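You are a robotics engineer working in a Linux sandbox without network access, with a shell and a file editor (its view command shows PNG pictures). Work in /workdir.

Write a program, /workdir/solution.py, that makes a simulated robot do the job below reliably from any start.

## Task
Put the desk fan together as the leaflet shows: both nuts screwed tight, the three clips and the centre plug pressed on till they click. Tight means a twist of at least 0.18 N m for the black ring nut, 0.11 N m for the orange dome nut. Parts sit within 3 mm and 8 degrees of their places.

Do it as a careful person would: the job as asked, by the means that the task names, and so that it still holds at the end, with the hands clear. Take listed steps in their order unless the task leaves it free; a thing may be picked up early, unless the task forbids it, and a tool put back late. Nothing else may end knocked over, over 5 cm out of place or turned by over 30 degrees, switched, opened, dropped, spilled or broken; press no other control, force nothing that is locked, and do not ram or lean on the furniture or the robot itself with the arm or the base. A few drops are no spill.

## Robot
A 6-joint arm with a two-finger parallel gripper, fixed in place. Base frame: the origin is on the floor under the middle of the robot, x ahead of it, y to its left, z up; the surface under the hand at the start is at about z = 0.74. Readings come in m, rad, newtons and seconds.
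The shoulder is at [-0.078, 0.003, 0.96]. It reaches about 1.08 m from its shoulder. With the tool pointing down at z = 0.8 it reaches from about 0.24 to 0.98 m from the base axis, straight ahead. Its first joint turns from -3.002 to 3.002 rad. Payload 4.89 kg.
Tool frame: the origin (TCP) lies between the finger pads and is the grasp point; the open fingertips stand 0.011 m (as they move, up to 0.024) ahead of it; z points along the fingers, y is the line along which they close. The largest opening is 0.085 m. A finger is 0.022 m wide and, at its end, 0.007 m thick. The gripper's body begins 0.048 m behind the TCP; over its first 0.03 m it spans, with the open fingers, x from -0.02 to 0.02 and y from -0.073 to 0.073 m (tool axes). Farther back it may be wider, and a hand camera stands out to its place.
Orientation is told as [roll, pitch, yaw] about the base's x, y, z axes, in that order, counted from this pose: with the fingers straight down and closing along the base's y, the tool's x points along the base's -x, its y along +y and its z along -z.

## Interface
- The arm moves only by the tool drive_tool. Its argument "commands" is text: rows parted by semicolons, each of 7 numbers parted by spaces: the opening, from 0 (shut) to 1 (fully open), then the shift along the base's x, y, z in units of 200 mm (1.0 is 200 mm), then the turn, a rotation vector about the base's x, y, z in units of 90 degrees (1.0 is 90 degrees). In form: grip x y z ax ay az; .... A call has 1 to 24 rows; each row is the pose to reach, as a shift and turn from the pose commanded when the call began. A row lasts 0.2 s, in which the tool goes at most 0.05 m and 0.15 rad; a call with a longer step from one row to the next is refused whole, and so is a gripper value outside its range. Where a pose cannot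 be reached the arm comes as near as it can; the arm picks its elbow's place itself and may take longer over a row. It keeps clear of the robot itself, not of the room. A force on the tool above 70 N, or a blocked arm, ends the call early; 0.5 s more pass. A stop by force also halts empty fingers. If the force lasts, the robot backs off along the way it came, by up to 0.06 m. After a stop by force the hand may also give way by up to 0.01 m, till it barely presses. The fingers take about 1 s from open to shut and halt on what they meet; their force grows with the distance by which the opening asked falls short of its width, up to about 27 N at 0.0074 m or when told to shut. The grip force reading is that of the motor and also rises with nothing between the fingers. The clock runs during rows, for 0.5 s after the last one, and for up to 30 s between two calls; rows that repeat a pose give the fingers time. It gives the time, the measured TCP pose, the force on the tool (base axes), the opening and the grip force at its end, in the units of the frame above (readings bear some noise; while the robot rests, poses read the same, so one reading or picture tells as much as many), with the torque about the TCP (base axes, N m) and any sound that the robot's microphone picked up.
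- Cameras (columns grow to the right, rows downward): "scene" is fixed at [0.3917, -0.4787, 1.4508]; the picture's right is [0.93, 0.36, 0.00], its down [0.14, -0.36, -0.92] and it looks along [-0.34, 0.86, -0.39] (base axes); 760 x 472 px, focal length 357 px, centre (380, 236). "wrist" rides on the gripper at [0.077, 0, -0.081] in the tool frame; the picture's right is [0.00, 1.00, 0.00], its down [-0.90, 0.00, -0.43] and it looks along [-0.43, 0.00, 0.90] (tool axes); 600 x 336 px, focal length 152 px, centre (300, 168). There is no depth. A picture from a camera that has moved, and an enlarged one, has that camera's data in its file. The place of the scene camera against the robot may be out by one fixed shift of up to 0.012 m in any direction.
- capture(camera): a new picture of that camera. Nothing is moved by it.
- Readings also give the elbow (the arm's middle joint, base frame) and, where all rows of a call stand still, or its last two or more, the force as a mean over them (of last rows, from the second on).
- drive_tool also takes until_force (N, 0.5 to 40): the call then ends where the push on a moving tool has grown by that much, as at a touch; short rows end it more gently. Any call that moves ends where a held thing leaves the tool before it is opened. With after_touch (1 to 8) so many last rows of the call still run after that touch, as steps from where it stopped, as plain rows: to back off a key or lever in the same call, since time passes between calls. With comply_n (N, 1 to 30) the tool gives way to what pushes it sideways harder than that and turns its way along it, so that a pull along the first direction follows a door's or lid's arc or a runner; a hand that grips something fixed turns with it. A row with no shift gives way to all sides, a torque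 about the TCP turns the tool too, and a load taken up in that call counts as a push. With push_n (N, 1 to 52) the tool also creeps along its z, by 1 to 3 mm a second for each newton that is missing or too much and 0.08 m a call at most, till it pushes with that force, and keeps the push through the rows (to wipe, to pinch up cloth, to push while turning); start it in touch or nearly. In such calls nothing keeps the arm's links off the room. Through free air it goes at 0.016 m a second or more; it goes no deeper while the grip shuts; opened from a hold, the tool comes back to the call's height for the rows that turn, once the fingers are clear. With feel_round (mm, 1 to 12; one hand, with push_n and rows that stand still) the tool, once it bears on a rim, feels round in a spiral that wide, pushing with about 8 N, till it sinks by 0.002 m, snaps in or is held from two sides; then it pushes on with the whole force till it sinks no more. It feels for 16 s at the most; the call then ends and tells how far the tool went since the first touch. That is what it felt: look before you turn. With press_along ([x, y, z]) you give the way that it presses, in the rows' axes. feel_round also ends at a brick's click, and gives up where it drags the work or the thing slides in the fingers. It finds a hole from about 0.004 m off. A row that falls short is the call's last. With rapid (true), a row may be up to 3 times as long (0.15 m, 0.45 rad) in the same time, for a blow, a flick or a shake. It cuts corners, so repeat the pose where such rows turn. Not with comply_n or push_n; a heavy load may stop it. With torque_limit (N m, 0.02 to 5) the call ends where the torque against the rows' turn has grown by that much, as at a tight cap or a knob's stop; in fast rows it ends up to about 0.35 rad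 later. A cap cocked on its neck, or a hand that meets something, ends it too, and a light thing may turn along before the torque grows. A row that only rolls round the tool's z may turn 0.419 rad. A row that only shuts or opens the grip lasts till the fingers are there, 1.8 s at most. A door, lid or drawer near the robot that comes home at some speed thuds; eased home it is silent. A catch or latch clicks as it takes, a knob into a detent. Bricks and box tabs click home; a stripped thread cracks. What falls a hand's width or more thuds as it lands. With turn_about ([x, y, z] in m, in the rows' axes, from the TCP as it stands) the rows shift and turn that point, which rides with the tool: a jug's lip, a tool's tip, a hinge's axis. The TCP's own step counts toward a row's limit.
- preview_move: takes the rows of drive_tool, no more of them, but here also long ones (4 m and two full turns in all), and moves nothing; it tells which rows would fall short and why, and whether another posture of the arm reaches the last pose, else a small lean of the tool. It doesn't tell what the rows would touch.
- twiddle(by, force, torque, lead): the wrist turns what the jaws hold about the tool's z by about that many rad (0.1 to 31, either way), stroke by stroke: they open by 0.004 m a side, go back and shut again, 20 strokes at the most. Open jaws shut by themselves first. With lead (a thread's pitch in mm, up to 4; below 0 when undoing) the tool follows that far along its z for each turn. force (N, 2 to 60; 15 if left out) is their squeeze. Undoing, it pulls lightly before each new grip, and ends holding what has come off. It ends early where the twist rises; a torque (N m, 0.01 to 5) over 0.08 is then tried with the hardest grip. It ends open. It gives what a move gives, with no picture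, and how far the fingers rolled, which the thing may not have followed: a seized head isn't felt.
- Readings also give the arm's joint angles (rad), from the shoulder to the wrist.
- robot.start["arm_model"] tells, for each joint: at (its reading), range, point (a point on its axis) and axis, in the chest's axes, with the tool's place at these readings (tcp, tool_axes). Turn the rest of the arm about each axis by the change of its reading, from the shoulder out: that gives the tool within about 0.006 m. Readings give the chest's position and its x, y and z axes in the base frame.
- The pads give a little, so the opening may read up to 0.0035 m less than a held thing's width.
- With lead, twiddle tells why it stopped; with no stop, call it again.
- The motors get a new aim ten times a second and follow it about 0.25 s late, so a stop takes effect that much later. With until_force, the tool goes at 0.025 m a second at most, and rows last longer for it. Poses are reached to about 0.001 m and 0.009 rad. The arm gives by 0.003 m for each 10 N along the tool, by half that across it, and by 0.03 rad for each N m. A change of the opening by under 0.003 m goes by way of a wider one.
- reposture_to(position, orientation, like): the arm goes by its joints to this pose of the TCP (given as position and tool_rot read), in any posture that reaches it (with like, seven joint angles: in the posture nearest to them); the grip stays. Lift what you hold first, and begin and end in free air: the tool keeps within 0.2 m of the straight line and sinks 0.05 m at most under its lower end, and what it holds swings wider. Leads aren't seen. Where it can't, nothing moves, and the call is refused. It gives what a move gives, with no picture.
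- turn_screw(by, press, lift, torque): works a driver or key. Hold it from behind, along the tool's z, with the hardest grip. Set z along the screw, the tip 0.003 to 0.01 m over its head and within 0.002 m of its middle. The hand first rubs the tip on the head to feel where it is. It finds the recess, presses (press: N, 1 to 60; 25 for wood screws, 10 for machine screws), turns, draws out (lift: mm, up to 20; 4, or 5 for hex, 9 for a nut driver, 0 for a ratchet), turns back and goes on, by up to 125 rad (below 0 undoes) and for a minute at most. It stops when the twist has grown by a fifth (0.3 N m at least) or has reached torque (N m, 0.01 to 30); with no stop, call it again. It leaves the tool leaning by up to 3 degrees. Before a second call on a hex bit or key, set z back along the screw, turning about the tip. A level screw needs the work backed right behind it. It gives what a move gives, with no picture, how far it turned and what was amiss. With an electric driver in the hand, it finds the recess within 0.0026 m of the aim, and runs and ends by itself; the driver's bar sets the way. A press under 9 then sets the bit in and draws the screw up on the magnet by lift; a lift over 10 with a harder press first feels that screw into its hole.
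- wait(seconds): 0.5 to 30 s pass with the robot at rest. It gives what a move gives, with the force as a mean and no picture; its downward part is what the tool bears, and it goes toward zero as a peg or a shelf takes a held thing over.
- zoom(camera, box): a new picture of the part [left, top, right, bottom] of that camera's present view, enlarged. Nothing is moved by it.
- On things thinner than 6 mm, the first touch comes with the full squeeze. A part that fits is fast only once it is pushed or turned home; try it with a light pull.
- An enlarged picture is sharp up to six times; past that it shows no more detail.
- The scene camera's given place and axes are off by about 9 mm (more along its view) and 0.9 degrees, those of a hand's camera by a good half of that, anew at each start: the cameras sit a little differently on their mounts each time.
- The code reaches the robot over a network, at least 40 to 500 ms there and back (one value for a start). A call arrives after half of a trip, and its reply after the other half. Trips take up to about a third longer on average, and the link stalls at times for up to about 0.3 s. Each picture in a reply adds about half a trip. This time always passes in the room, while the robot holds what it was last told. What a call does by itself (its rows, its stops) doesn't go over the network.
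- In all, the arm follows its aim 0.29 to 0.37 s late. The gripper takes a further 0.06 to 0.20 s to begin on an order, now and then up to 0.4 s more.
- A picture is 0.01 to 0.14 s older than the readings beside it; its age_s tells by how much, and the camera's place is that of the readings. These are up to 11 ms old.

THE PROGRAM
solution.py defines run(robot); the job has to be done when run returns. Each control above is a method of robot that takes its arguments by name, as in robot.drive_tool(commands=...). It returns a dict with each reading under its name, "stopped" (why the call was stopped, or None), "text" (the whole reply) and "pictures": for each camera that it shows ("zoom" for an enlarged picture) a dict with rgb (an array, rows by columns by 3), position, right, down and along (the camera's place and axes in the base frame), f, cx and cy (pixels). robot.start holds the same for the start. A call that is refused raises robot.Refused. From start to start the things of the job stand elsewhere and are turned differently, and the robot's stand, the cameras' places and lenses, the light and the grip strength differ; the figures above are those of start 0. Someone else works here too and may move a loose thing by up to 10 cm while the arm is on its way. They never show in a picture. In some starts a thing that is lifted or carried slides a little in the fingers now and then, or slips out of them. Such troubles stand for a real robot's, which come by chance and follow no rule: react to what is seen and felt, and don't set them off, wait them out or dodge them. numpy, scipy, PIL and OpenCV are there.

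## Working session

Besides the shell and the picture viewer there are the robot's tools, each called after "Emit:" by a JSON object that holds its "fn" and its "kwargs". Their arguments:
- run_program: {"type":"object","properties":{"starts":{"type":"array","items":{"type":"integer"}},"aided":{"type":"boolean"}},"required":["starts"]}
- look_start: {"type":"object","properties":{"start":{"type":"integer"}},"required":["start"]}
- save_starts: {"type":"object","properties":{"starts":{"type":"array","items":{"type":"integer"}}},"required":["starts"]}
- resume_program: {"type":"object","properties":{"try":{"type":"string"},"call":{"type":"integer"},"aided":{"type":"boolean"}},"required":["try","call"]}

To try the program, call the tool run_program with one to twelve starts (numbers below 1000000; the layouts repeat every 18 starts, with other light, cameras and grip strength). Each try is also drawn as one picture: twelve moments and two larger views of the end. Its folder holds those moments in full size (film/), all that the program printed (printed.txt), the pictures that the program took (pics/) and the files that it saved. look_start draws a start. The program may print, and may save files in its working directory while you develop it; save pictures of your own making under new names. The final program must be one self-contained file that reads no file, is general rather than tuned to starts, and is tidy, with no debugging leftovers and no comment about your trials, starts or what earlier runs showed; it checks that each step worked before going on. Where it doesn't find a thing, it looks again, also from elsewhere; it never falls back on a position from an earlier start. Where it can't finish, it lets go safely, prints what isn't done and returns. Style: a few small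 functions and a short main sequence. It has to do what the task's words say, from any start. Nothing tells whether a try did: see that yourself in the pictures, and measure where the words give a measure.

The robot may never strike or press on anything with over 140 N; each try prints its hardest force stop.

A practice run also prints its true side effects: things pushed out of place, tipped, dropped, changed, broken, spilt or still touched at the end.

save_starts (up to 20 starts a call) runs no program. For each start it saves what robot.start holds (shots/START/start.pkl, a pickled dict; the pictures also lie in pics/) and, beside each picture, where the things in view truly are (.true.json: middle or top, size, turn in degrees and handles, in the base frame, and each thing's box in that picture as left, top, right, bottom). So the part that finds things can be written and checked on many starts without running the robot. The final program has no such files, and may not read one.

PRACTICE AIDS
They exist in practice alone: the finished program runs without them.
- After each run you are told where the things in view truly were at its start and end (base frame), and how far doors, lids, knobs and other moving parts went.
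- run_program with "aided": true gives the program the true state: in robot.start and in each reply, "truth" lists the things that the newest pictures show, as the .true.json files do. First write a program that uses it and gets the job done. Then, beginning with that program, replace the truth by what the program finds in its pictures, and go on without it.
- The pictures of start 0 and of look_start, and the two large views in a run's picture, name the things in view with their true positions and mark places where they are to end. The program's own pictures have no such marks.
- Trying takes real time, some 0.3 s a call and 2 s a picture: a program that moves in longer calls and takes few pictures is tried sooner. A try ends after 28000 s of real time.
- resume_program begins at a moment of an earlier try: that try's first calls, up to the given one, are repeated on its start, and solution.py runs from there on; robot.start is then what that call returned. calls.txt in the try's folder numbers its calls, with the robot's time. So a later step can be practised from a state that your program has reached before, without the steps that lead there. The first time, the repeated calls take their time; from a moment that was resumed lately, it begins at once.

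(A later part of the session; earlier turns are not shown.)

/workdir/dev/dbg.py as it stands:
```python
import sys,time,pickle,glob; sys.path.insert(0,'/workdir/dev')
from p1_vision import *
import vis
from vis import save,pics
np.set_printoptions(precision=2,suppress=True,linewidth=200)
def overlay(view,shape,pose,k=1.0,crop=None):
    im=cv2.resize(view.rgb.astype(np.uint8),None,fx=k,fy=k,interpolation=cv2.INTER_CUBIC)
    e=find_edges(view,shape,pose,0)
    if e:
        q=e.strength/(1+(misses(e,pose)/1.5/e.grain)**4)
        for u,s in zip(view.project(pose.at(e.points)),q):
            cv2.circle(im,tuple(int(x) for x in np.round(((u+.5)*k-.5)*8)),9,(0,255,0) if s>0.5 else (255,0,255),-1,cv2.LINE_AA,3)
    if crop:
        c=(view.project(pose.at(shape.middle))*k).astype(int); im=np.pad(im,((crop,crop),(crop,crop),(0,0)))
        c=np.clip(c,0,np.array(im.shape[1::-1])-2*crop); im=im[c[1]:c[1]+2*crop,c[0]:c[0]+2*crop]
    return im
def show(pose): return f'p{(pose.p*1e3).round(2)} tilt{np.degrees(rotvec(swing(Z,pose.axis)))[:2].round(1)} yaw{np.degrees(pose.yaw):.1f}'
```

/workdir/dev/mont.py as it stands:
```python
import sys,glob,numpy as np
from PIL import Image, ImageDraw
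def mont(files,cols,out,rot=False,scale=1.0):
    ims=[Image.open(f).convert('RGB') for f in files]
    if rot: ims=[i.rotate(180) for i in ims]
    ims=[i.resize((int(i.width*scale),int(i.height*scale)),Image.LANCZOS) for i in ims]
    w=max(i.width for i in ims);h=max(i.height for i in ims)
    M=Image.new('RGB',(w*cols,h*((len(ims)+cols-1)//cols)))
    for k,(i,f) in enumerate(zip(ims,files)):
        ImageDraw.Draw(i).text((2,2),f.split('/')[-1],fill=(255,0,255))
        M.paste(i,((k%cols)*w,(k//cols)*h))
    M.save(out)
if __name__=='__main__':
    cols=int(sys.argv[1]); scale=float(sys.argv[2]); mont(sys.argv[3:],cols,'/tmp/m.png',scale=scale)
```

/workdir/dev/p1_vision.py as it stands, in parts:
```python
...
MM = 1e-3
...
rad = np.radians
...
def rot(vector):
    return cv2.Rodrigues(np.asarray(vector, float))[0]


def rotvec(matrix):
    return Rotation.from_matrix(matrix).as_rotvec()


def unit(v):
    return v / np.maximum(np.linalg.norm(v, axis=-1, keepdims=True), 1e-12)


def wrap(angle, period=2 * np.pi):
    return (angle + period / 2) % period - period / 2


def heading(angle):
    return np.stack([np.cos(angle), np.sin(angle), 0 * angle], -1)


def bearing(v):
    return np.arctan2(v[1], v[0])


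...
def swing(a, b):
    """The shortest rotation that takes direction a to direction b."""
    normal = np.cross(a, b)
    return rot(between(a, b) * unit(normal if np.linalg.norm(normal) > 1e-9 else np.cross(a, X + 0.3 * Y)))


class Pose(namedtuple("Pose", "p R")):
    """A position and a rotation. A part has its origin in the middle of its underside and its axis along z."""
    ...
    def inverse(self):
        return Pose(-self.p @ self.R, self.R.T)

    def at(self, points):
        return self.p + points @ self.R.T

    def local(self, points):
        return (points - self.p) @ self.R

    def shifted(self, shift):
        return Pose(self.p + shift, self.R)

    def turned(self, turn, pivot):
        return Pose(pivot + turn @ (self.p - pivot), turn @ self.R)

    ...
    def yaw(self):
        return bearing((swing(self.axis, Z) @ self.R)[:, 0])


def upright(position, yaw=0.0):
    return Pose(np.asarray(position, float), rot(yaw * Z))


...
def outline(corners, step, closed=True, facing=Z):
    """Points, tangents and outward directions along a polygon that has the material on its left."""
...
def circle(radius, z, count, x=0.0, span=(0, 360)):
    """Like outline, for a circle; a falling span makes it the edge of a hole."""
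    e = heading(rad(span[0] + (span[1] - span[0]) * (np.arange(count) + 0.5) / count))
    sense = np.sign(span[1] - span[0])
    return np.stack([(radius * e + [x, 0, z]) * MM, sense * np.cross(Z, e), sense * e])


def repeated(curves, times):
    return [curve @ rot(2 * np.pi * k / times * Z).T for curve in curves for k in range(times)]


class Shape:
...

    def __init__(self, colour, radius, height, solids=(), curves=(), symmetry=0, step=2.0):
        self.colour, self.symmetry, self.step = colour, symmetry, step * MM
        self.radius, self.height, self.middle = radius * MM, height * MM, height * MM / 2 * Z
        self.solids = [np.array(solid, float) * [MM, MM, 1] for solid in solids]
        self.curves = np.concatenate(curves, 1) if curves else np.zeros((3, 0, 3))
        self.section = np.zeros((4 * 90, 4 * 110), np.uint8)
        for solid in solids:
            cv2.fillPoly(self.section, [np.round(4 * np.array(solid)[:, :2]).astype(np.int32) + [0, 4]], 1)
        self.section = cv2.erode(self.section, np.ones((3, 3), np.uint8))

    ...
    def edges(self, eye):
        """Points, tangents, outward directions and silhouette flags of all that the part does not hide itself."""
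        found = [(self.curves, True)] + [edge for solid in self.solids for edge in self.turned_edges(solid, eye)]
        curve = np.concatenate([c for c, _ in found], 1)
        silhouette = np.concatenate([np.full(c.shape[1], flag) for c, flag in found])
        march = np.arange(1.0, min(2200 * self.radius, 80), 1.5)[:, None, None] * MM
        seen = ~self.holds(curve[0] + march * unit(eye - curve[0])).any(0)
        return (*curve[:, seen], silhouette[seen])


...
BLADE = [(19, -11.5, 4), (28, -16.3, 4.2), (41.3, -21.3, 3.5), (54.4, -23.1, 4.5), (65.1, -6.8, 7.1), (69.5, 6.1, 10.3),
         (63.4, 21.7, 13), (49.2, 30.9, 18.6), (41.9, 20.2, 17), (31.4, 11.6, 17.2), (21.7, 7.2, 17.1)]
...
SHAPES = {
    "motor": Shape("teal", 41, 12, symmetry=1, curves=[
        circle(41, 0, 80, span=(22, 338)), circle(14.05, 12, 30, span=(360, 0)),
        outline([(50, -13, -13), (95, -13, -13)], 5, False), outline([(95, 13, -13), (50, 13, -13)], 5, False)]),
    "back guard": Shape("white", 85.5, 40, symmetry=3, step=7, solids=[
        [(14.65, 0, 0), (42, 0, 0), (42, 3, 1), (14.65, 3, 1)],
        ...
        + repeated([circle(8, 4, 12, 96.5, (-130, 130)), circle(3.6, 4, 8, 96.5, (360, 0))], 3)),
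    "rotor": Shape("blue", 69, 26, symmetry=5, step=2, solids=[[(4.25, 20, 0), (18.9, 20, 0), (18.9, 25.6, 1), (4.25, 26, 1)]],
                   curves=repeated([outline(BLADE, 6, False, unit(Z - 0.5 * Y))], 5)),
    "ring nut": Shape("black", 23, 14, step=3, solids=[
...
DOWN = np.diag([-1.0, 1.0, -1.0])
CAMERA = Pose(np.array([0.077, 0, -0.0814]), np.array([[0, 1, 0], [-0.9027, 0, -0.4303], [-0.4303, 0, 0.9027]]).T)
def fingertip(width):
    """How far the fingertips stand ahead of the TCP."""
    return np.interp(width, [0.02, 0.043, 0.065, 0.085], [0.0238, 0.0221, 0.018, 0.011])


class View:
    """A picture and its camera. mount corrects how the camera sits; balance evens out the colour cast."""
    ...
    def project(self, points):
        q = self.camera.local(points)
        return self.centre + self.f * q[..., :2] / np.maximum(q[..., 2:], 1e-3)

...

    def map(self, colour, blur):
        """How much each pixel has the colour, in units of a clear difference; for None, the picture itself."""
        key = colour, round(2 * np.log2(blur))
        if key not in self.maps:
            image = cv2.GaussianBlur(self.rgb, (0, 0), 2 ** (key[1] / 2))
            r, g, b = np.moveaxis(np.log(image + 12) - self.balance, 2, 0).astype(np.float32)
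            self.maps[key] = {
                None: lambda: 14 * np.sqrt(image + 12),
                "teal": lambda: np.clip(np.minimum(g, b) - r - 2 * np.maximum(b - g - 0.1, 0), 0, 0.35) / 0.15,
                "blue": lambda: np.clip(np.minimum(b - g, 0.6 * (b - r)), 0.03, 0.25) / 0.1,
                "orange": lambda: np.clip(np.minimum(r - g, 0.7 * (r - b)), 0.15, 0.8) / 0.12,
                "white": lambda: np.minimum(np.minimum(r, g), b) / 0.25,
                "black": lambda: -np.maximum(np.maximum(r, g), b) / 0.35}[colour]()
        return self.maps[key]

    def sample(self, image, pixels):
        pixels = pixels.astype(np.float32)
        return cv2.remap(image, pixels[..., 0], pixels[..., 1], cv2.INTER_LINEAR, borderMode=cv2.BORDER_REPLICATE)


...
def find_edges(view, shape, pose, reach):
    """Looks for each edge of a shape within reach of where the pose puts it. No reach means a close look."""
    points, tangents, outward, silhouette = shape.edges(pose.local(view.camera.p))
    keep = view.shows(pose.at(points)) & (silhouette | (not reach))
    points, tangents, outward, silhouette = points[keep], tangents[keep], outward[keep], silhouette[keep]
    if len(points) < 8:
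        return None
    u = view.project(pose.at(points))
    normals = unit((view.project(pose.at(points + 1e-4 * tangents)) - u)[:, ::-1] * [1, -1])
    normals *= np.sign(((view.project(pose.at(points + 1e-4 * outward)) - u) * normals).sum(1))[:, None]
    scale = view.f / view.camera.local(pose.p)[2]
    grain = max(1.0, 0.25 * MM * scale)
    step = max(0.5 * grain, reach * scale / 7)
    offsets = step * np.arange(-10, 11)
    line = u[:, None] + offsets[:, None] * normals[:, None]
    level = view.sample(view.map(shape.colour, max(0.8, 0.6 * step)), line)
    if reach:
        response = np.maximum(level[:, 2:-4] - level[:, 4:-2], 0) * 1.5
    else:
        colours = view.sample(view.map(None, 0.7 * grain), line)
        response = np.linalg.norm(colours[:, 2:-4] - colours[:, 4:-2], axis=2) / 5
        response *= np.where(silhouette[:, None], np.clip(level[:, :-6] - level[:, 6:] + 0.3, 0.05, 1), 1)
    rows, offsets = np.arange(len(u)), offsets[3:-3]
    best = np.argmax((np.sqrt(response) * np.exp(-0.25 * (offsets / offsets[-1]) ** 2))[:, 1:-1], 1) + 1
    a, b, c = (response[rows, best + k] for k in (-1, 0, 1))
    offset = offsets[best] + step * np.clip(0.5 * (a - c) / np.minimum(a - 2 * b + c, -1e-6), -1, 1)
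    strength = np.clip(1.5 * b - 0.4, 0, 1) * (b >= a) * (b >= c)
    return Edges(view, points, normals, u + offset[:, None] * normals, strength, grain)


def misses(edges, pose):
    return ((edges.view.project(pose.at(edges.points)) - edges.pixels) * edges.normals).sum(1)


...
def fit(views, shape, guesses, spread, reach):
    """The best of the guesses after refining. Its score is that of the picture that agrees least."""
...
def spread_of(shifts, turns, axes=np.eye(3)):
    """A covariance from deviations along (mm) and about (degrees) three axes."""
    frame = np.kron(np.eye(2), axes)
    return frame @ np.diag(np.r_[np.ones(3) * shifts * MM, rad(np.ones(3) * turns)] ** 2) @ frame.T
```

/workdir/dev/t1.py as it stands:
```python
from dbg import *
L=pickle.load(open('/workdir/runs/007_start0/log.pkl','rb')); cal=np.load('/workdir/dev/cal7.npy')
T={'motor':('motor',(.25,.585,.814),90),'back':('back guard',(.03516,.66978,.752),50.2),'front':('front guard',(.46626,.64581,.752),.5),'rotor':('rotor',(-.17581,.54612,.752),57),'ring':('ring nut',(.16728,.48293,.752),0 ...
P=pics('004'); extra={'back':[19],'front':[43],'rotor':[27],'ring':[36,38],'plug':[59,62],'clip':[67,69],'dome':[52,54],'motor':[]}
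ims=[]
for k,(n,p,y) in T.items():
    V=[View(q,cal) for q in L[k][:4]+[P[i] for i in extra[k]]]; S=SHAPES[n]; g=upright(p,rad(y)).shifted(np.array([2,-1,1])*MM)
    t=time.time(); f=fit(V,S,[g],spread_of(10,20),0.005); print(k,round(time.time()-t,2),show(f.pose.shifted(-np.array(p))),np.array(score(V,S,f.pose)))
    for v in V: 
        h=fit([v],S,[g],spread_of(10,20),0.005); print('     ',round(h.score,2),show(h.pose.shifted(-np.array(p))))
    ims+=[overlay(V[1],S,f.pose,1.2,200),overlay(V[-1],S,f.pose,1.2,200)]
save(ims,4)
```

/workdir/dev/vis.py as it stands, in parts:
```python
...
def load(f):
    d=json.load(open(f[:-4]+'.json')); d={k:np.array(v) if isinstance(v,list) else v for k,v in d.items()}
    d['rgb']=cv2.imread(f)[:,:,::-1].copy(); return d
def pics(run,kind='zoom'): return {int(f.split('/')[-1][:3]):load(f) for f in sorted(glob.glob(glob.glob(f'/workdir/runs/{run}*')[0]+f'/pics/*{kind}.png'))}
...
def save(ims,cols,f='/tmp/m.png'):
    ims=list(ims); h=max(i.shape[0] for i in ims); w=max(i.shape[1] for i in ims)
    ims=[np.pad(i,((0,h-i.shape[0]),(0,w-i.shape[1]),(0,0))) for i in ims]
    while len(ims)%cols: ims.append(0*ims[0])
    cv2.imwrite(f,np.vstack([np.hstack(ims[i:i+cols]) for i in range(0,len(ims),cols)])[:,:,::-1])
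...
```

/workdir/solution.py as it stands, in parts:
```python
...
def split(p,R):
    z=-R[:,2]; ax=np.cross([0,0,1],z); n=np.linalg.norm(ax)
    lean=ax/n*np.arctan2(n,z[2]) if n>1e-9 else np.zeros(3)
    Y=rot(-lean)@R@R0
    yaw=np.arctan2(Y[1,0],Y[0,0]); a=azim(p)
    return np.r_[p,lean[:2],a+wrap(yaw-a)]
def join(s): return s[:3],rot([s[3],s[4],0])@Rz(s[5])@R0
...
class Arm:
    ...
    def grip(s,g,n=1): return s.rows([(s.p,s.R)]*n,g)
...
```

View /tmp/m.png

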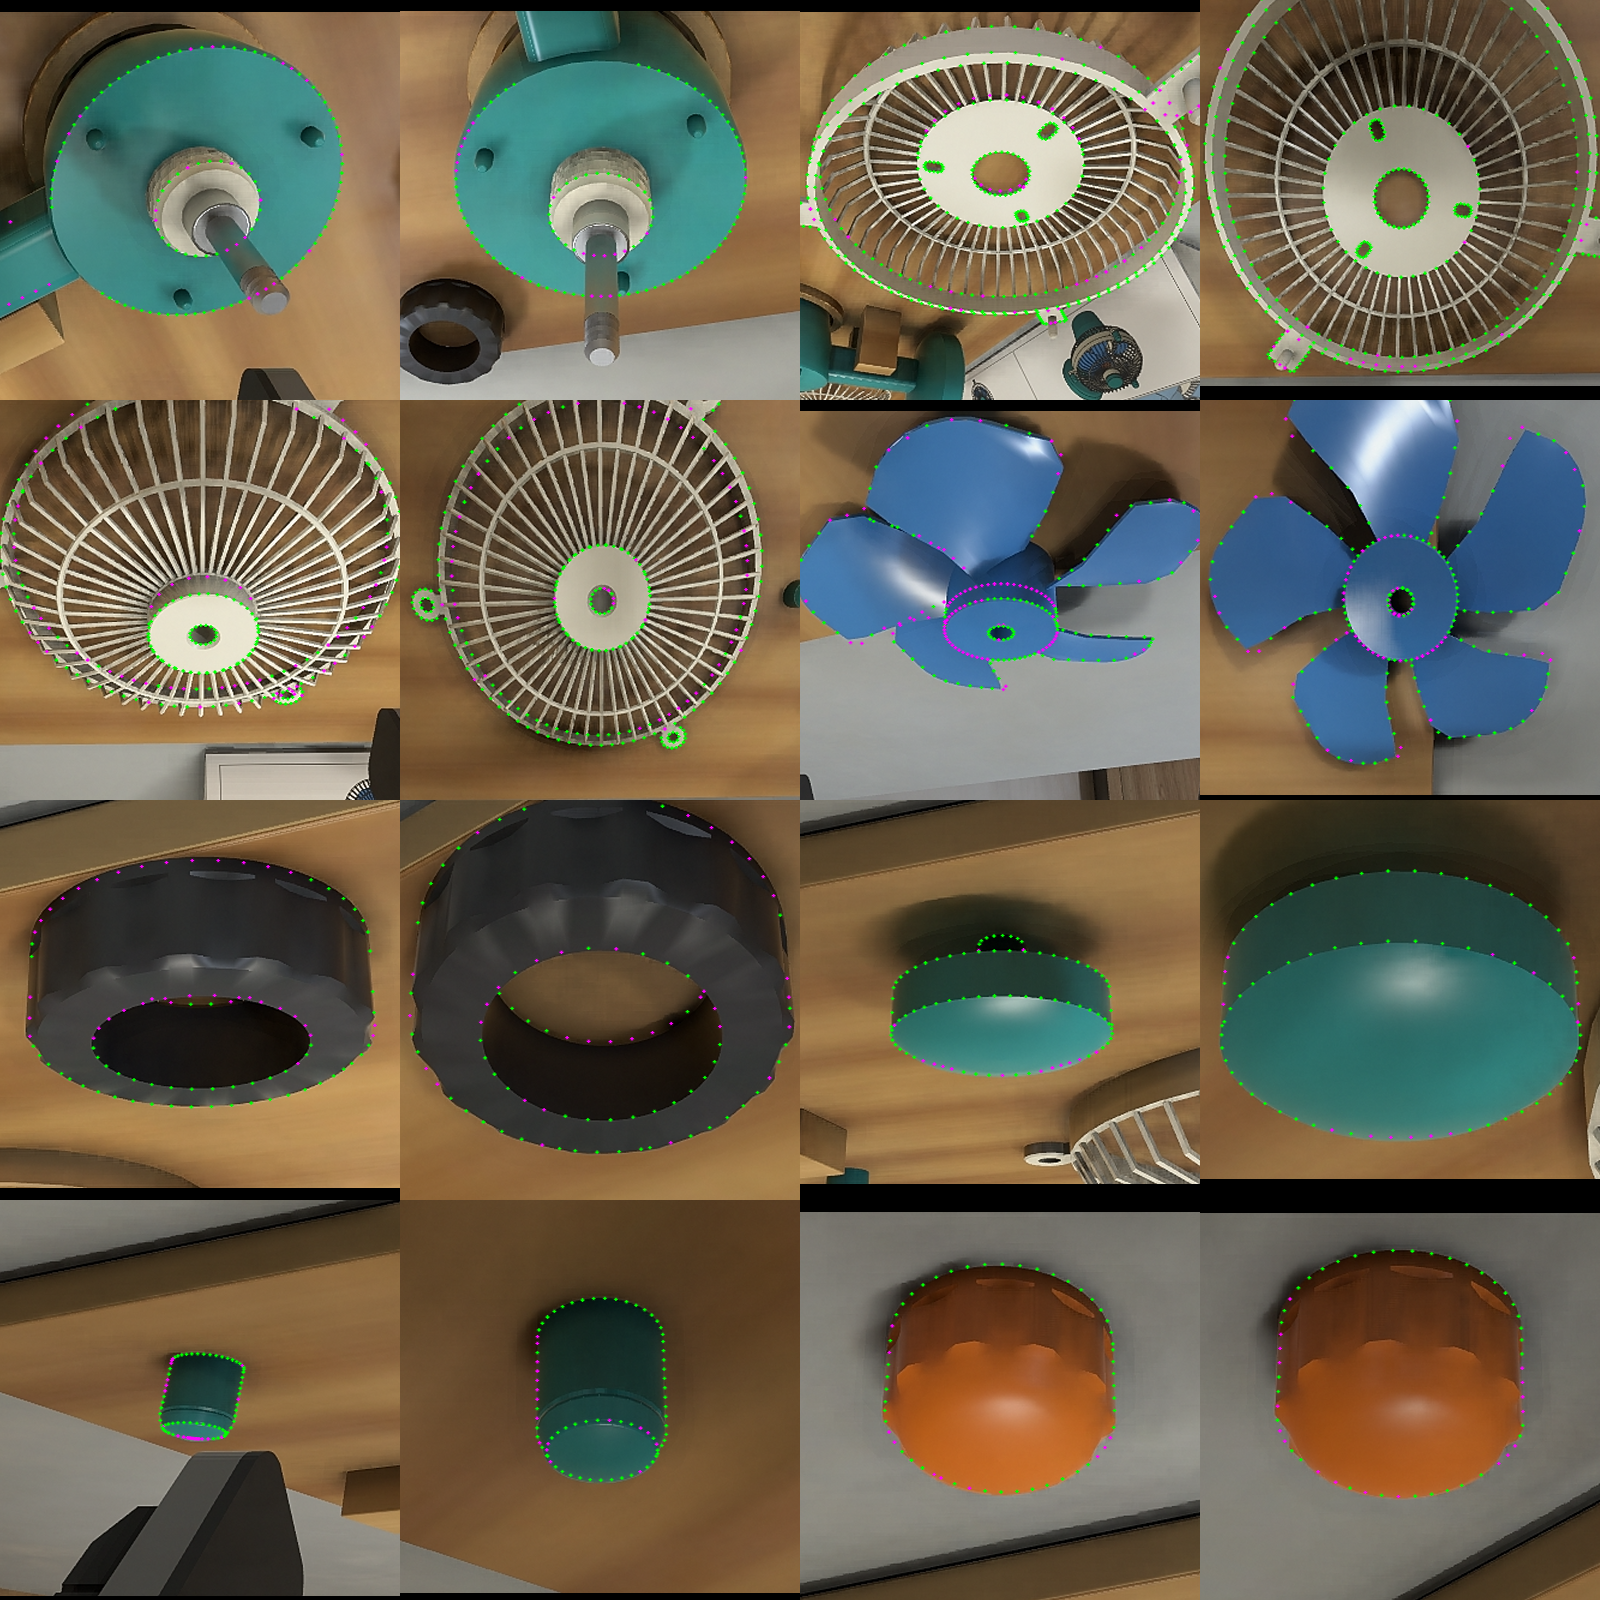

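```bash
cd /workdir/dev && python3 - <<'E'
s=open('p1_vision.py').read()
a=s.index('    def map(self'); b=s.index('    def sample(')
s=s[:a]+'''    def map(self, colour, blur):
        """How much each pixel has the colour, in units of a clear difference; for None, the picture itself."""
        key = colour, round(2 * np.log2(blur))
        if key not in self.maps:
            r, g, b = np.moveaxis(np.log(cv2.GaussianBlur(self.rgb, (0, 0), 0.6) + 12) - self.balance, 2, 0)
            image = {
                None: lambda: 14 * np.sqrt(self.rgb + 12),
                "teal": lambda: np.clip(np.minimum(g, b) - r - 2 * np.maximum(b - g - 0.1, 0), 0, 0.35) / 0.15,
                "blue": lambda: np.clip(np.minimum(b - g, 0.6 * (b - r)), 0.03, 0.25) / 0.1,
                "orange": lambda: np.clip(np.minimum(r - g, 0.7 * (r - b)), 0.15, 0.8) / 0.12,
                "white": lambda: np.minimum(np.minimum(r, g), b) / 0.25,
                "black": lambda: -np.maximum(np.maximum(r, g), b) / 0.35}[colour]()
            self.maps[key] = cv2.GaussianBlur(image.astype(np.float32), (0, 0), 2 ** (key[1] / 2))
        return self.maps[key]

'''+s[b:]
s=s.replace("max(0.8, 0.6 * step)","max(0.6, 0.6 * step)")
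s=s.replace('solids=(), curves=(), symmetry=0','solids=(), curves=(), creases=(), symmetry=0')
s=s.replace('''        self.curves = np.concatenate(curves, 1) if curves else np.zeros((3, 0, 3))
''','''        self.drawn = [(curve, True) for curve in curves] + [(curve, False) for curve in creases]
''')
s=s.replace("found = [(self.curves, True)] + [edge","found = self.drawn + [edge")
s=s.replace('''symmetry=5, step=2, solids=[[(4.25, 20, 0), (18.9, 20, 0), (18.9, 25.6, 1), (4.25, 26, 1)]],
                   curves=repeated([outline(BLADE, 6, False, unit(Z - 0.5 * Y))], 5)),''','''symmetry=5, curves=repeated([outline(BLADE, 6, False, unit(Z - 0.5 * Y))], 5),
                   creases=[circle(18.9, 25.6, 60), circle(4.25, 26, 24)]),''')
open('p1_vision.py','w').write(s)
E
python3 t1.py | tail -26
cat > t3.py <<'E'
from dbg import *
cal=np.load('/workdir/dev/cal7.npy'); P=pics('010'); print(P.keys()); print(open('/workdir/runs/010_start0/printed.txt').read()[:2500])
ims=[]
for i in list(P)[:3]:
    v=View(P[i],cal,width=0.003); S=SHAPES['back guard']
    f=fit([v],S,[upright((.25+x,.585+y,z),rad(a)) for a in (-90,-104) for z in (.818,.832) for x,y in ((0,0),(.01,0),(-.01,0),(0,.01),(0,-.01))],spread_of(15,15),0.008); print(f.score,show(f.pose)); ims.append(overlay(v,S,f.pose))
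save(ims,3)
E
python3 t3.py
```

```text
rotor 0.32 p[-0.04 -0.07 -0.03] tilt[0.3 0. ] yaw58.0 [0.75 0.66 0.72 0.74 0.76]
      0.78 p[-0.02 -0.54  0.23] tilt[ 0.2 -0.1] yaw57.9
      0.69 p[ 0.61 -0.44  0.63] tilt[0.3 0.2] yaw58.0
      0.72 p[ 0.15 -0.07 -0.05] tilt[0.1 0.1] yaw58.0
      0.79 p[-0.11 -0.11  0.5 ] tilt[0.2 0. ] yaw58.0
      0.75 p[0.   0.05 0.04] tilt[ 0.1 -0.1] yaw58.0
ring 0.36 p[ 0.04  0.06 -0.11] tilt[ 0.5 -0.4] yaw5.2 [0.73 0.61 0.66 0.68]
      0.71 p[-0.52 -0.07  0.61] tilt[ 1.4 -1.1] yaw-13.7
      0.68 p[-0.71 -2.49  0.91] tilt[ 0.6 -0. ] yaw-16.4
      0.64 p[-0.05 -0.02  0.05] tilt[-0.1  0.2] yaw2.6
      0.7 p[-0.72 -0.92  1.08] tilt[ 0.  -0.7] yaw-1.5
plug 0.25 p[ 0.   -0.01  0.1 ] tilt[ 0.2 -0. ] yaw2.9 [0.7  0.75 0.95 0.73]
      0.49 p[-2.52 -0.47  2.46] tilt[0.  0.1] yaw10.4
      0.72 p[-0.75 -2.51  1.37] tilt[ 1.1 -0.6] yaw-10.5
      1.0 p[-0.33 -0.72  0.35] tilt[-2.8  1.2] yaw-0.0
      0.29 p[-1.54 -1.5   1.72] tilt[ 0.5 -0.4] yaw-6.9
clip 0.27 p[-0.13 -0.16 -0.02] tilt[-0.6 -0.2] yaw-5.9 [0.72 0.73 0.81 0.7 ]
      0.47 p[-10.74  -0.95   6.41] tilt[ 0.6 -1.7] yaw-9.8
      0.62 p[-5.03 -4.63  2.18] tilt[ 1.5 -1.2] yaw11.7
      0.82 p[ 0.52  0.19 -0.28] tilt[ 0.8 -2.7] yaw-5.7
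      0.47 p[-3.53 -2.87  3.12] tilt[ 0.1 -0.3] yaw7.5
dome 0.34 p[ 0.12 -0.13 -0.4 ] tilt[ 1.5 -0. ] yaw6.0 [0.71 0.74 0.48 0.76]
      0.81 p[-0.13 -0.12 -0.47] tilt[1.6 0.3] yaw1.6
      0.81 p[-0.17 -1.18  0.72] tilt[0.3 0.2] yaw-1.4
      0.56 p[-0.54  0.22 -2.34] tilt[1.8 4.8] yaw0.2
      0.42 p[-2.63 -2.46  2.15] tilt[0.6 0.9] yaw-18.1
dict_keys([14, 16, 20, 26, 35, 37, 40])
  settle 1 [-0.2601 -0.3599  0.    ]
closed t 9.7 p [0.0069, 0.5912, 0.8063] rot [0.004, -0.004, 2.796] F [1.4, 0.4, -0.9] T [0.02, -0.01, 0.02] w 0.003 22.1 | None | mean force: [-0.23, -0.05, 0.02]
over t 13.9 p [0.1989, 0.5201, 0.9447] rot [0.004, -0.007, 2.444] F [-0.4, -0.7, -1.4] T [-0.04, 0.04, -0.01] w 0.0031 22.2 | None | mean force: [0.44, -0.09, -0.63]
  settle 3 [-0.5553 -0.1887  0.1   ]
near t 19.2 p [0.1969, 0.5212, 0.8872] rot [-0.002, -0.002, 2.443] F [-0.3, 0.3, 0.8] T [-0.04, 0.03, 0.01] w 0.0026 21.9 | None | 
down t 22.4 p [0.1962, 0.5202, 0.8672] rot [-0.003, 0.002, 2.438] F [-0.3, -2.2, 2.8] T [0.01, -0.05, -0.14] w 0.0039 23.4 | None | 
[0.1963 0.521  0.8683]
open t 24.9 p [0.1962, 0.5201, 0.8675] rot [-0.005, 0.002, 2.438] F [-0.6, -0.5, -0.9] T [0.01, -0.02, -0.01] w 0.0168 0.1 | None | mean force: [0.07, -0.18, 0.25]
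  settle 0 [-0.22 -0.07  0.6 ]
closed t 33.8 p [0.1674, 0.4833, 0.7789] rot [-0.002, -0.005, 1.044] F [0.6, -0.5, -0.5] T [-0.02, 0.03, -0.04] w 0.0424 27.1 | None | mean force: [0.15, -0.04, -0.12]
over t 38.2 p [0.249, 0.5851, 0.9124] rot [-0.002, -0.005, 1.044] F [1.2, 1.3, -0.2] T [-0.02, -0.01, -0.03] w 0.0424 26.8 | None | mean force: [0.35, 0.82, -0.15]
  settle 3 [0.42 0.57 0.5 ]
near t 43.4 p [0.2497, 0.5848, 0.8584] rot [-0.002, -0.005, 1.044] F [0.5, 0.0, -0.3] T [0.01, 0.01, -0.01] w 0.0424 26.5 | None | 
down t 45.3 p [0.2501, 0.585, 0.8584] rot [-0.002, -0.005, 1.044] F [-0.1, -0.6, -0.3] T [0.0, 0.03, 0.02] w 0.0424 26.6 | stopped in row 5: the force on the tool changed by as much as was asked; the commanded pose now lies on the row's line, as far along as the tool got | stopped in row 5: the force on the tool changed by as much as was asked; the commanded pose now lies on the row's line, as far along as the tool got
[0.2501 0.5854 0.8439]
twiddle t 75.8 p [0.2498, 0.5841, 0.8576] rot [-0.002, -0.01, 1.028] F [-0.6, -0.9, 0.1] T [-0.03, 0.0, 0.02] w 0.0634 0.1 | None | mean force: [-0.2, 0.45, 0.06] / fingers rolled: 6.301 / strokes: 4

0.8211219388039697 p[244.91 588.4  827.83] tilt[-1.1 -1.4] yaw-84.9
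0.4384006167361796 p[249.58 592.84 832.1 ] tilt[  5.1 -11.2] yaw-84.8
0.8533227763919836 p[245.67 589.05 826.47] tilt[ -7.3 -10.1] yaw-84.5
```

View /tmp/m.png

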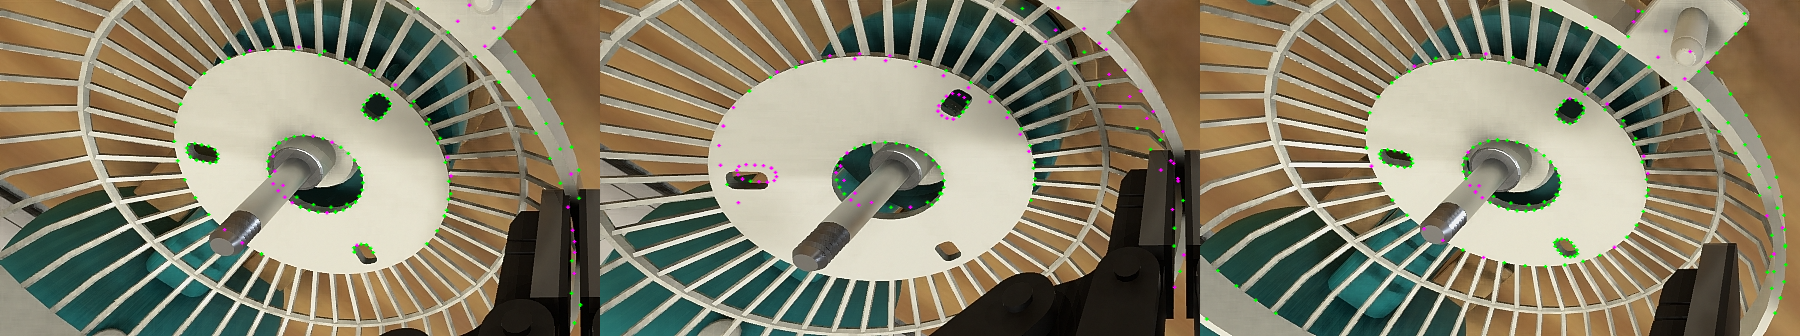

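```bash
cd /workdir/dev && cat > p2_arm.py <<'E'

# ---------------------------------------------------------------- the arm

SHOULDER = np.array([0.06, 0.0, 0.0])


def azimuth(point):
    """The tool's yaw at a point when the last joint is in the middle of its range."""
    away = (point - SHOULDER)[:2]
    return bearing(away) - np.arcsin(0.127 / max(0.2, np.linalg.norm(away)))


def hand(position, yaw, lean=np.zeros(3)):
    """A tool pose with the fingers down, then tipped by the rotation vector lean. The camera is opposite the yaw."""
    return Pose(np.asarray(position, float), rot(lean) @ rot(yaw * Z) @ DOWN)


def coordinates(pose):
    """Position, lean and yaw of a tool pose, such that blending them keeps the last joint in its range."""
    lean, middle = swing(Z, -pose.axis), azimuth(pose.p)
    return np.r_[pose.p, rotvec(lean)[:2], middle + wrap(bearing((lean.T @ pose.R @ DOWN)[:, 0]) - middle)]


class Arm:
    """Motion and pictures. Moves count from the measured pose, which takes out the arm's small errors."""

    def __init__(self, robot):
        self.robot, self.opening, self.mount, self.balance = robot, 1.0, np.zeros(6), np.zeros(3)
        self.note(robot.start)

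    def note(self, reply):
        self.pose = Pose(np.array(reply["position"]), Rotation.from_euler("xyz", reply["tool_rot"]).as_matrix() @ DOWN)
        self.width, self.stopped, self.text = reply["gripper_width"], reply["stopped"], reply["text"]
        self.force, self.torque = np.array(reply["wrist_force"]), np.array(reply["torque"])

    def rows(self, poses, **options):
        for first in range(0, len(poses), 24):
            origin = poses[first - 1] if first else self.pose
            rows = [np.r_[self.opening, (pose.p - origin.p) / 0.2, rotvec(pose.R @ origin.R.T) / (np.pi / 2)]
                    for pose in poses[first:first + 24]]
            self.note(self.robot.drive_tool(commands="; ".join(" ".join(f"{x:.6f}" for x in row) for row in rows),
                                            **options))
            if self.stopped:
                break

    def move(self, *goals, step=0.045, turn=0.14, **options):
        """Through the goals; a row goes at most step metres and turn radians."""
        poses, here = [], coordinates(self.pose)
        for there in map(coordinates, goals):
            change = there - here
            count = int(max(np.linalg.norm(change[:3]) / step, np.linalg.norm(change[3:]) / turn)) + 1
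            poses += [hand(c[:3], c[5], np.r_[c[3:5], 0]) for c in np.linspace(here, there, count + 1)[1:]]
            here = there
        self.rows(poses, **options)

    def settle(self, goal, point=None, tolerance=0.4 * MM):
        """Brings the tool to the goal, judged by where a point that it carries ends up."""
        point = goal.p if point is None else point
        for _ in range(5):
            error = point - self.pose.at(goal.local(point))
            turn = rotvec(goal.R @ self.pose.R.T)
            if np.linalg.norm(error * [1, 1, 0.4]) < tolerance and np.linalg.norm(turn) < 0.006:
                break
            self.rows([self.pose.turned(rot(0.7 * turn), point).shifted(0.7 * error)])

    def set_opening(self, width):
        self.opening = np.interp(width, [0, 0.0165, 0.0431, 0.0852], [0, 0.2, 0.5, 1])

    def fingers(self, width):
        self.set_opening(width)
        self.rows([self.pose])

    def look(self, point, size):
        """An enlarged picture of the wrist camera that takes in a thing of this size at this point."""
        q = (self.pose @ CAMERA).local(point)
        half = np.clip(76 * size / q[2], 28, 167) * np.array([600 / 336, 1])
        middle = np.clip([300, 168] + 152 * q[:2] / q[2], half, [600, 336] - half)
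        reply = self.robot.zoom(camera="wrist", box=[float(x) for x in np.r_[middle - half, middle + half]])
        return View(reply["pictures"]["zoom"], self.mount, self.balance, self.width)
E
cat > x0.py <<'E'

# ---------------------------------------------------------------- experiments
np.set_printoptions(precision=2,suppress=True,linewidth=200)
N=[0]
def show(pose): return f'p{(pose.p*1e3).round(1)} tilt{np.degrees(rotvec(swing(Z,pose.axis)))[:2].round(1)} yaw{np.degrees(pose.yaw):.1f}'
def say(a,tag):
    known=('t:','position','tool_rot','wrist_force','torque:','gripper_width','grasp_force','joint','elbow','chest')
    print(tag,a.text.split('\n')[0],(a.pose.p*1e3).round(1),'yaw %.1f'%np.degrees(coordinates(a.pose)[5]),'F',a.force,'T',a.torque,'w',a.width,'|',' / '.join(l[:110] for l in a.text.split('\n')[1:] if not l.startswith(known)))
def dump(view,shape,pose,tag):
    im=view.rgb.astype(np.uint8).copy(); e=find_edges(view,shape,pose,0)
    if e:
        q=e.strength/(1+(misses(e,pose)/1.5/e.grain)**4)
        for u,s in zip(view.project(pose.at(e.points)),q):
            cv2.circle(im,tuple(int(x) for x in np.round(u*8)),9,(0,255,0) if s>0.5 else (255,0,255),-1,cv2.LINE_AA,3)
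    N[0]+=1; cv2.imwrite(f'o{N[0]:02d}_{tag}.png',im[:,:,::-1])
def see(a,name,guess,tag,shift=5,turn=8,reach=0.005,size=None):
    S=SHAPES[name]; v=a.look(guess.at(S.middle),size or 2.6*S.radius+0.02)
    f=fit([v],S,[guess],spread_of(shift,turn),reach); dump(v,S,f.pose,tag); print('  see',tag,round(f.score,2),show(f.pose),'| moved',((f.pose.p-guess.p)*1e3).round(1)); return f.pose
def start(robot,opening):
    a=Arm(robot) if 'position' in robot.start else None
    if a is None:
        robot.start=robot.wait(seconds=0.5); a=Arm(robot)
    a.mount=np.array([1.45,-1.66,2.0,-3.1,-2.1,10.4])*1e-3; a.opening=opening; return a
def hop(a,goal,h,**kw): a.move(Pose(np.r_[a.pose.p[:2],max(h,a.pose.p[2])],a.pose.R),Pose(np.r_[goal.p[:2],max(h,goal.p[2])],goal.R),goal,**kw)
def pick(a,tip,w,yaw,h,extra=0.014):
    g=hand(tip+Z*fingertip(w),yaw); a.set_opening(w+extra)
    hop(a,g.shifted(Z*0.016),h); a.move(g,step=0.004,until_force=4); say(a,'down')
    if not a.stopped: a.settle(g)
    a.fingers(0); say(a,'shut')
M=np.array([.25,.585,.814])
E
cat > x1.py <<'E'
def run(robot):
    a=start(robot,1.0)
    B=upright((0.03516,0.66978,0.752),rad(50.2-120)); ga=rad(50.2-120-40)
    pick(a,B.p+0.0839*heading(ga)+Z*0.027,0.003,ga-np.pi/2,0.87)
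    B=see(a,'back guard',B,'shut'); grip=a.pose.inverse()@B
    a.move(a.pose.shifted(Z*0.03),step=0.01)
    B=see(a,'back guard',a.pose@grip,'lift'); grip=a.pose.inverse()@B
    T=upright(M,rad(-90))
    hop(a,T.shifted(Z*0.07)@grip.inverse(),0.94,step=0.025); say(a,'over')
    B=see(a,'back guard',a.pose@grip,'over'); grip=a.pose.inverse()@B
    g=T.shifted(Z*0.019)@grip.inverse(); a.move(g,step=0.015); a.settle(g,T.p); say(a,'near')
    B=see(a,'back guard',a.pose@grip,'near'); grip=a.pose.inverse()@B
    a.move(T.shifted(-Z*0.001)@grip.inverse(),step=0.002,until_force=5); say(a,'in')
    B=see(a,'back guard',a.pose@grip,'in')
    a.fingers(0.016); a.move(a.pose.shifted(Z*0.05)); B=see(a,'back guard',B,'left')
    # ring
    R=upright((0.16728,0.48293,0.752))
    pick(a,R.p+Z*0.005,0.043,rad(60),0.91); grip=a.pose.inverse()@R
    T=upright(M+Z*0.003)
    hop(a,T.shifted(Z*0.07)@grip.inverse(),0.92,step=0.03)
    R=see(a,'ring nut',a.pose@grip,'ring',1,3,0.003)
    g=T.shifted(Z*0.015)@grip.inverse(); a.move(g,step=0.015); a.settle(g,T.p); say(a,'near')
    a.move(T@grip.inverse(),step=0.001,until_force=6); say(a,'in'); print(show(a.pose@grip))
    R=see(a,'ring nut',a.pose@grip,'ringin',1,3,0.003)
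E
cat > mk.sh <<'E'
#!/bin/bash
cd /workdir/dev; cat p1_vision.py p2_arm.py "$@" > ../solution.py
E
chmod +x mk.sh; ./mk.sh x0.py x1.py
```

```text
(no output)
```

Emit:
{"fn": "run_program", "kwargs": {"starts": [0]}}

```text
start 0: the program ran to its end; ended at 59 s after 41 calls; force stops 0; side effects: guard nut is still touched; picture: runs/011_start0/film.png
truly, at the start (base frame, m): back guard middle [0.038, 0.662, 0.779], turned 20.0 degrees; blue rotor middle [-0.176, 0.542, 0.765], turned -165.0 degrees; front guard middle [0.475, 0.646, 0.774], turned 91.0 degrees; black ring nut middle [0.167, 0.483, 0.759], turned -120.0 degrees; orange dome nut middle [0.497, 0.417, 0.748], turned 96.0 degrees; teal stud clip middle [0.632, 0.492, 0.76], turned -63.0 degrees; teal centre plug middle [0.52, 0.493, 0.763], turned -108.0 degrees
truly, at the end (base frame, m): back guard middle [0.25, 0.576, 0.842], turned 0.0 degrees; blue rotor middle [-0.176, 0.542, 0.765], turned -165.0 degrees; front guard middle [0.475, 0.646, 0.774], turned 91.0 degrees; black ring nut middle [0.25, 0.584, 0.831], turned -120.0 degrees; orange dome nut middle [0.497, 0.417, 0.748], turned 96.0 degrees; teal stud clip middle [0.637, 0.654, 0.76], turned -120.0 degrees; teal stud clip middle [0.632, 0.492, 0.76], turned -63.0 degrees; teal centre plug middle [0.52, 0.493, 0.763], turned -108.0 degrees; fan body middle [0.25, 0.634, 0.813], turned 0.0 degrees; fan kit board middle [0.25, 0.62, 0.772], turned 0.0 degrees; fan leaflet middle [0.25, 0.897, 0.873], turned 0.0 degrees
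down t: 7.9 [  7.6 591.7 803.3] yaw 160.2 F [ 0.4 -1.  -0.4] T [0.   0.04 0.  ] w 0.0171 | 
shut t: 14.1 [  6.4 590.7 802. ] yaw 160.2 F [ 0.3  1.  -1.1] T [-0.02  0.04 -0.02] w 0.0028 | mean force: [0.15, -0.09, 0.09]
  see shut 0.48 p[ 29.  668.5 755.1] tilt[-1.1 -1.1] yaw-65.4 | moved [-6.2 -1.3  3.1]
  see lift 0.81 p[ 28.  671.4 782.4] tilt[-0.2  0.2] yaw-65.0 | moved [-1.7  1.8 -3.4]
over t: 20.3 [196.9 520.8 933.2] yaw 135.2 F [ 0.2  0.8 -0.9] T [-0.05  0.08 -0.02] w 0.0028 | 
  see over 0.79 p[249.5 584.5 882.5] tilt[-0.1  0.3] yaw-89.9 | moved [ 0.   0.5 -0.3]
near t: 25.2 [196.9 521.1 883.1] yaw 135.2 F [-0.8 -0.7 -0.9] T [-0.02 -0.02 -0.04] w 0.0028 | 
  see near 0.8 p[249.9 584.4 832.9] tilt[-0.2 -0. ] yaw-89.9 | moved [ 0.2 -0.4  0.2]
in t: 28.5 [196.8 522.2 863.8] yaw 134.7 F [-0.1 -1.4  1.1] T [-0.03 -0.03 -0.04] w 0.0028 | 
  see in 0.77 p[250.3 585.2 814.2] tilt[0.3 0.1] yaw-90.5 | moved [-0.  -0.1  0.3]
  see left 0.82 p[250.2 585.2 814. ] tilt[-0.   0.1] yaw-90.3 | moved [-0.1 -0.  -0.2]
down t: 38.0 [165.7 483.1 781.1] yaw 60.1 F [-0.7 -0.2 -0.3] T [-0.01  0.01  0.02] w 0.0571 | 
shut t: 45.1 [167.2 482.7 779. ] yaw 60.1 F [-0.6 -1.3 -0.2] T [-0.02 -0.02  0.01] w 0.0425 | mean force: [-0.06, -0.08, 0.12]
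  see ring 0.36 p[250.4 586.6 887.4] tilt[-6.2  5.4] yaw0.0 | moved [0.  0.2 0.7]
near t: 55.0 [249.9 585.2 858.7] yaw 60.1 F [ 0.1  0.2 -0.3] T [ 0.02 -0.01  0.  ] w 0.0425 | 
in t: 59.1 [250.2 584.1 843.4] yaw 60.1 F [ 1.3 -2.  -2. ] T [-0.04  0.11  0.03] w 0.0425 | stopped in row 15: the force on the tool changed by as much as was asked; the commanded pose now lies on the r
p[250.2 584.3 816.4] tilt[-0.1  0.1] yaw0.0
  see ringin 0.2 p[250.6 583.7 817. ] tilt[-2.2  1.3] yaw-0.1 | moved [ 0.4 -0.6  0.6]
```

```bash
cd /workdir && ls runs/011_start0 && python3 dev/mont.py 3 1 runs/011_start0/o*.png
```

```text
calls.txt
film
film.png
o01_shut.png
o02_lift.png
o03_over.png
o04_near.png
o05_in.png
o06_left.png
o07_ring.png
o08_ringin.png
pics
printed.txt
solution.py
```

View /tmp/m.png

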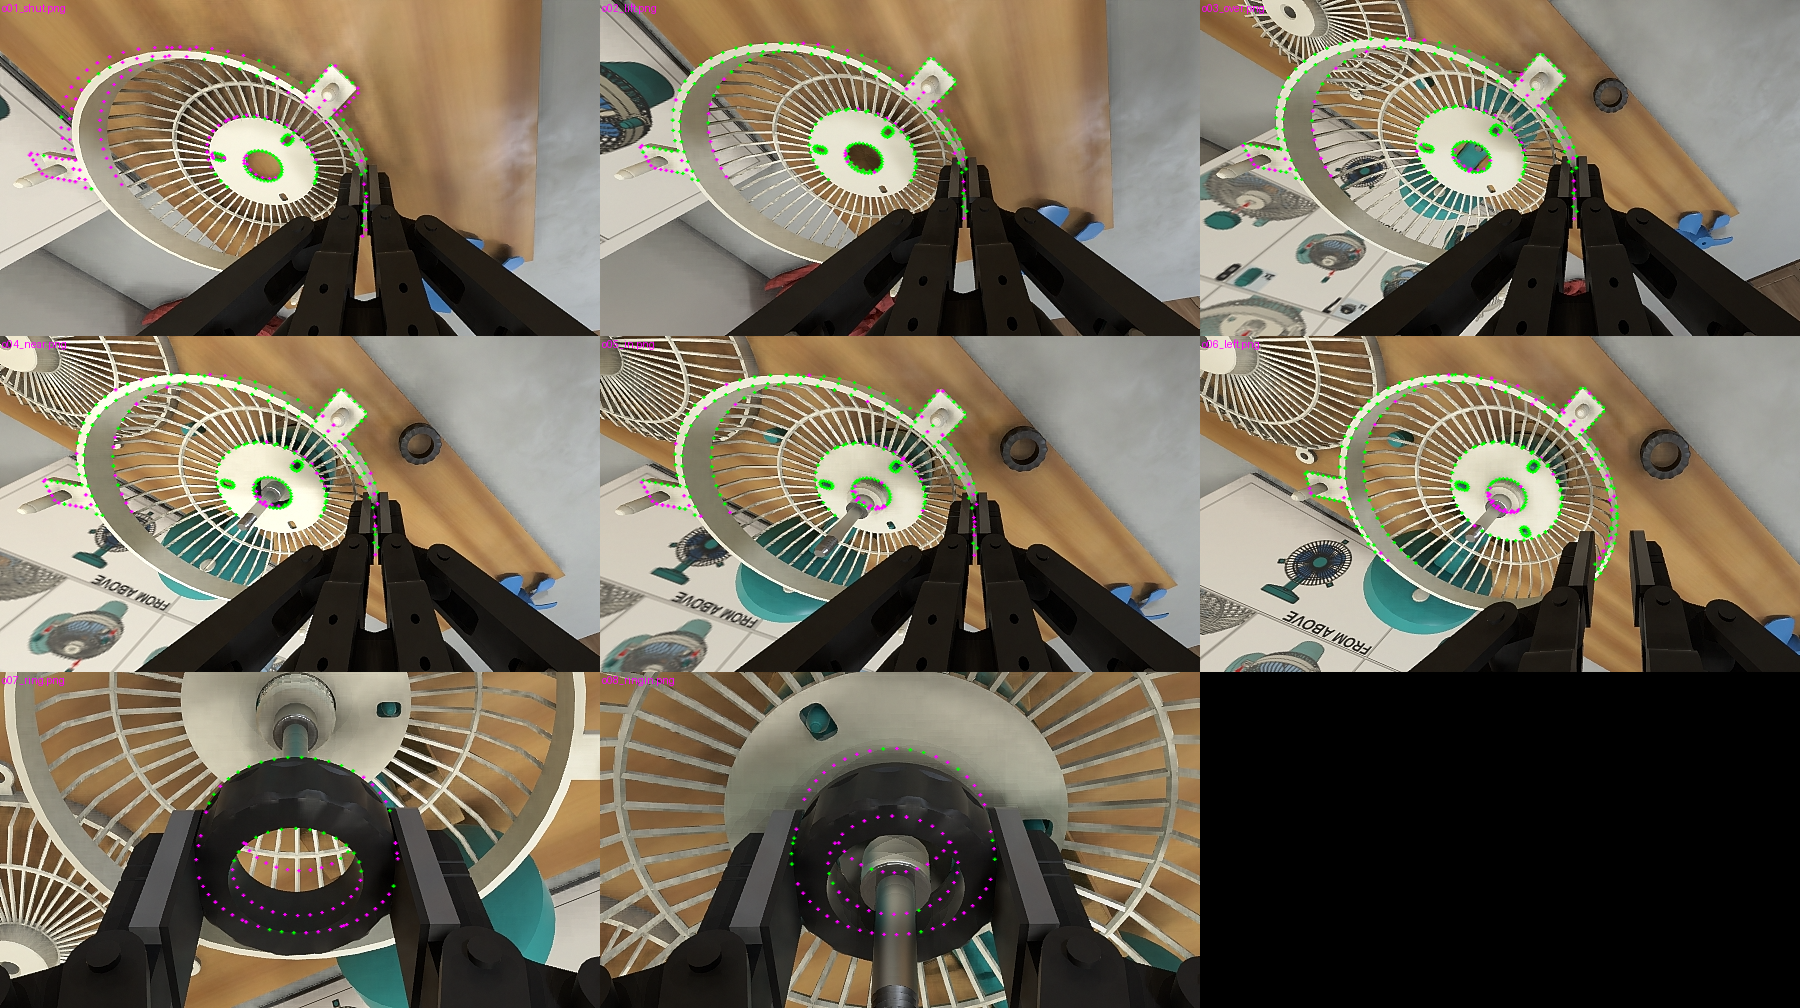

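```bash
cd /workdir/dev && cat > t3.py <<'E'
from dbg import *
cal=np.load('/workdir/dev/cal7.npy'); ims=[]
for run,idx in (('010',[3,4,5,6]),('011',[6,7])):
  P=pics(run)
  for i in idx:
    v=View(list(P.values())[i],cal,width=0.0425); S=SHAPES['ring nut']
    f=fit([v],S,[v.tool@Pose(np.array([0,0,z]),DOWN) for z in (.027,.024,.021,.018)],spread_of(5,10),0.003); g=v.tool.inverse()@f.pose; print(run,i,round(f.score,2),show(f.pose),g.p*1e3); ims.append(overlay(v,S,f.pose))
save(ims,3)
E
python3 t3.py
```

```text
010 3 0.73 p[166.96 482.32 771.16] tilt[ 0.7 -0.5] yaw67.0 [ 0.01  0.08 27.27]
010 4 0.6 p[249.37 583.68 832.26] tilt[-0.5 -0.3] yaw62.6 [ 1.22  0.02 26.11]
010 5 0.63 p[249.71 583.95 832.08] tilt[0. 0.] yaw59.8 [ 1.16  0.03 26.19]
010 6 0.52 p[250.04 584.03 825.43] tilt[-0.3 -0.1] yaw63.1 [-0.06  0.02 32.11]
011 6 0.68 p[250.39 585.43 893.17] tilt[0. 0.] yaw59.1 [ 0.64  0.06 20.7 ]
011 7 0.59 p[250.04 583.66 825.16] tilt[-0.5 -0.7] yaw58.9 [ 0.71 -0.01 18.39]
```

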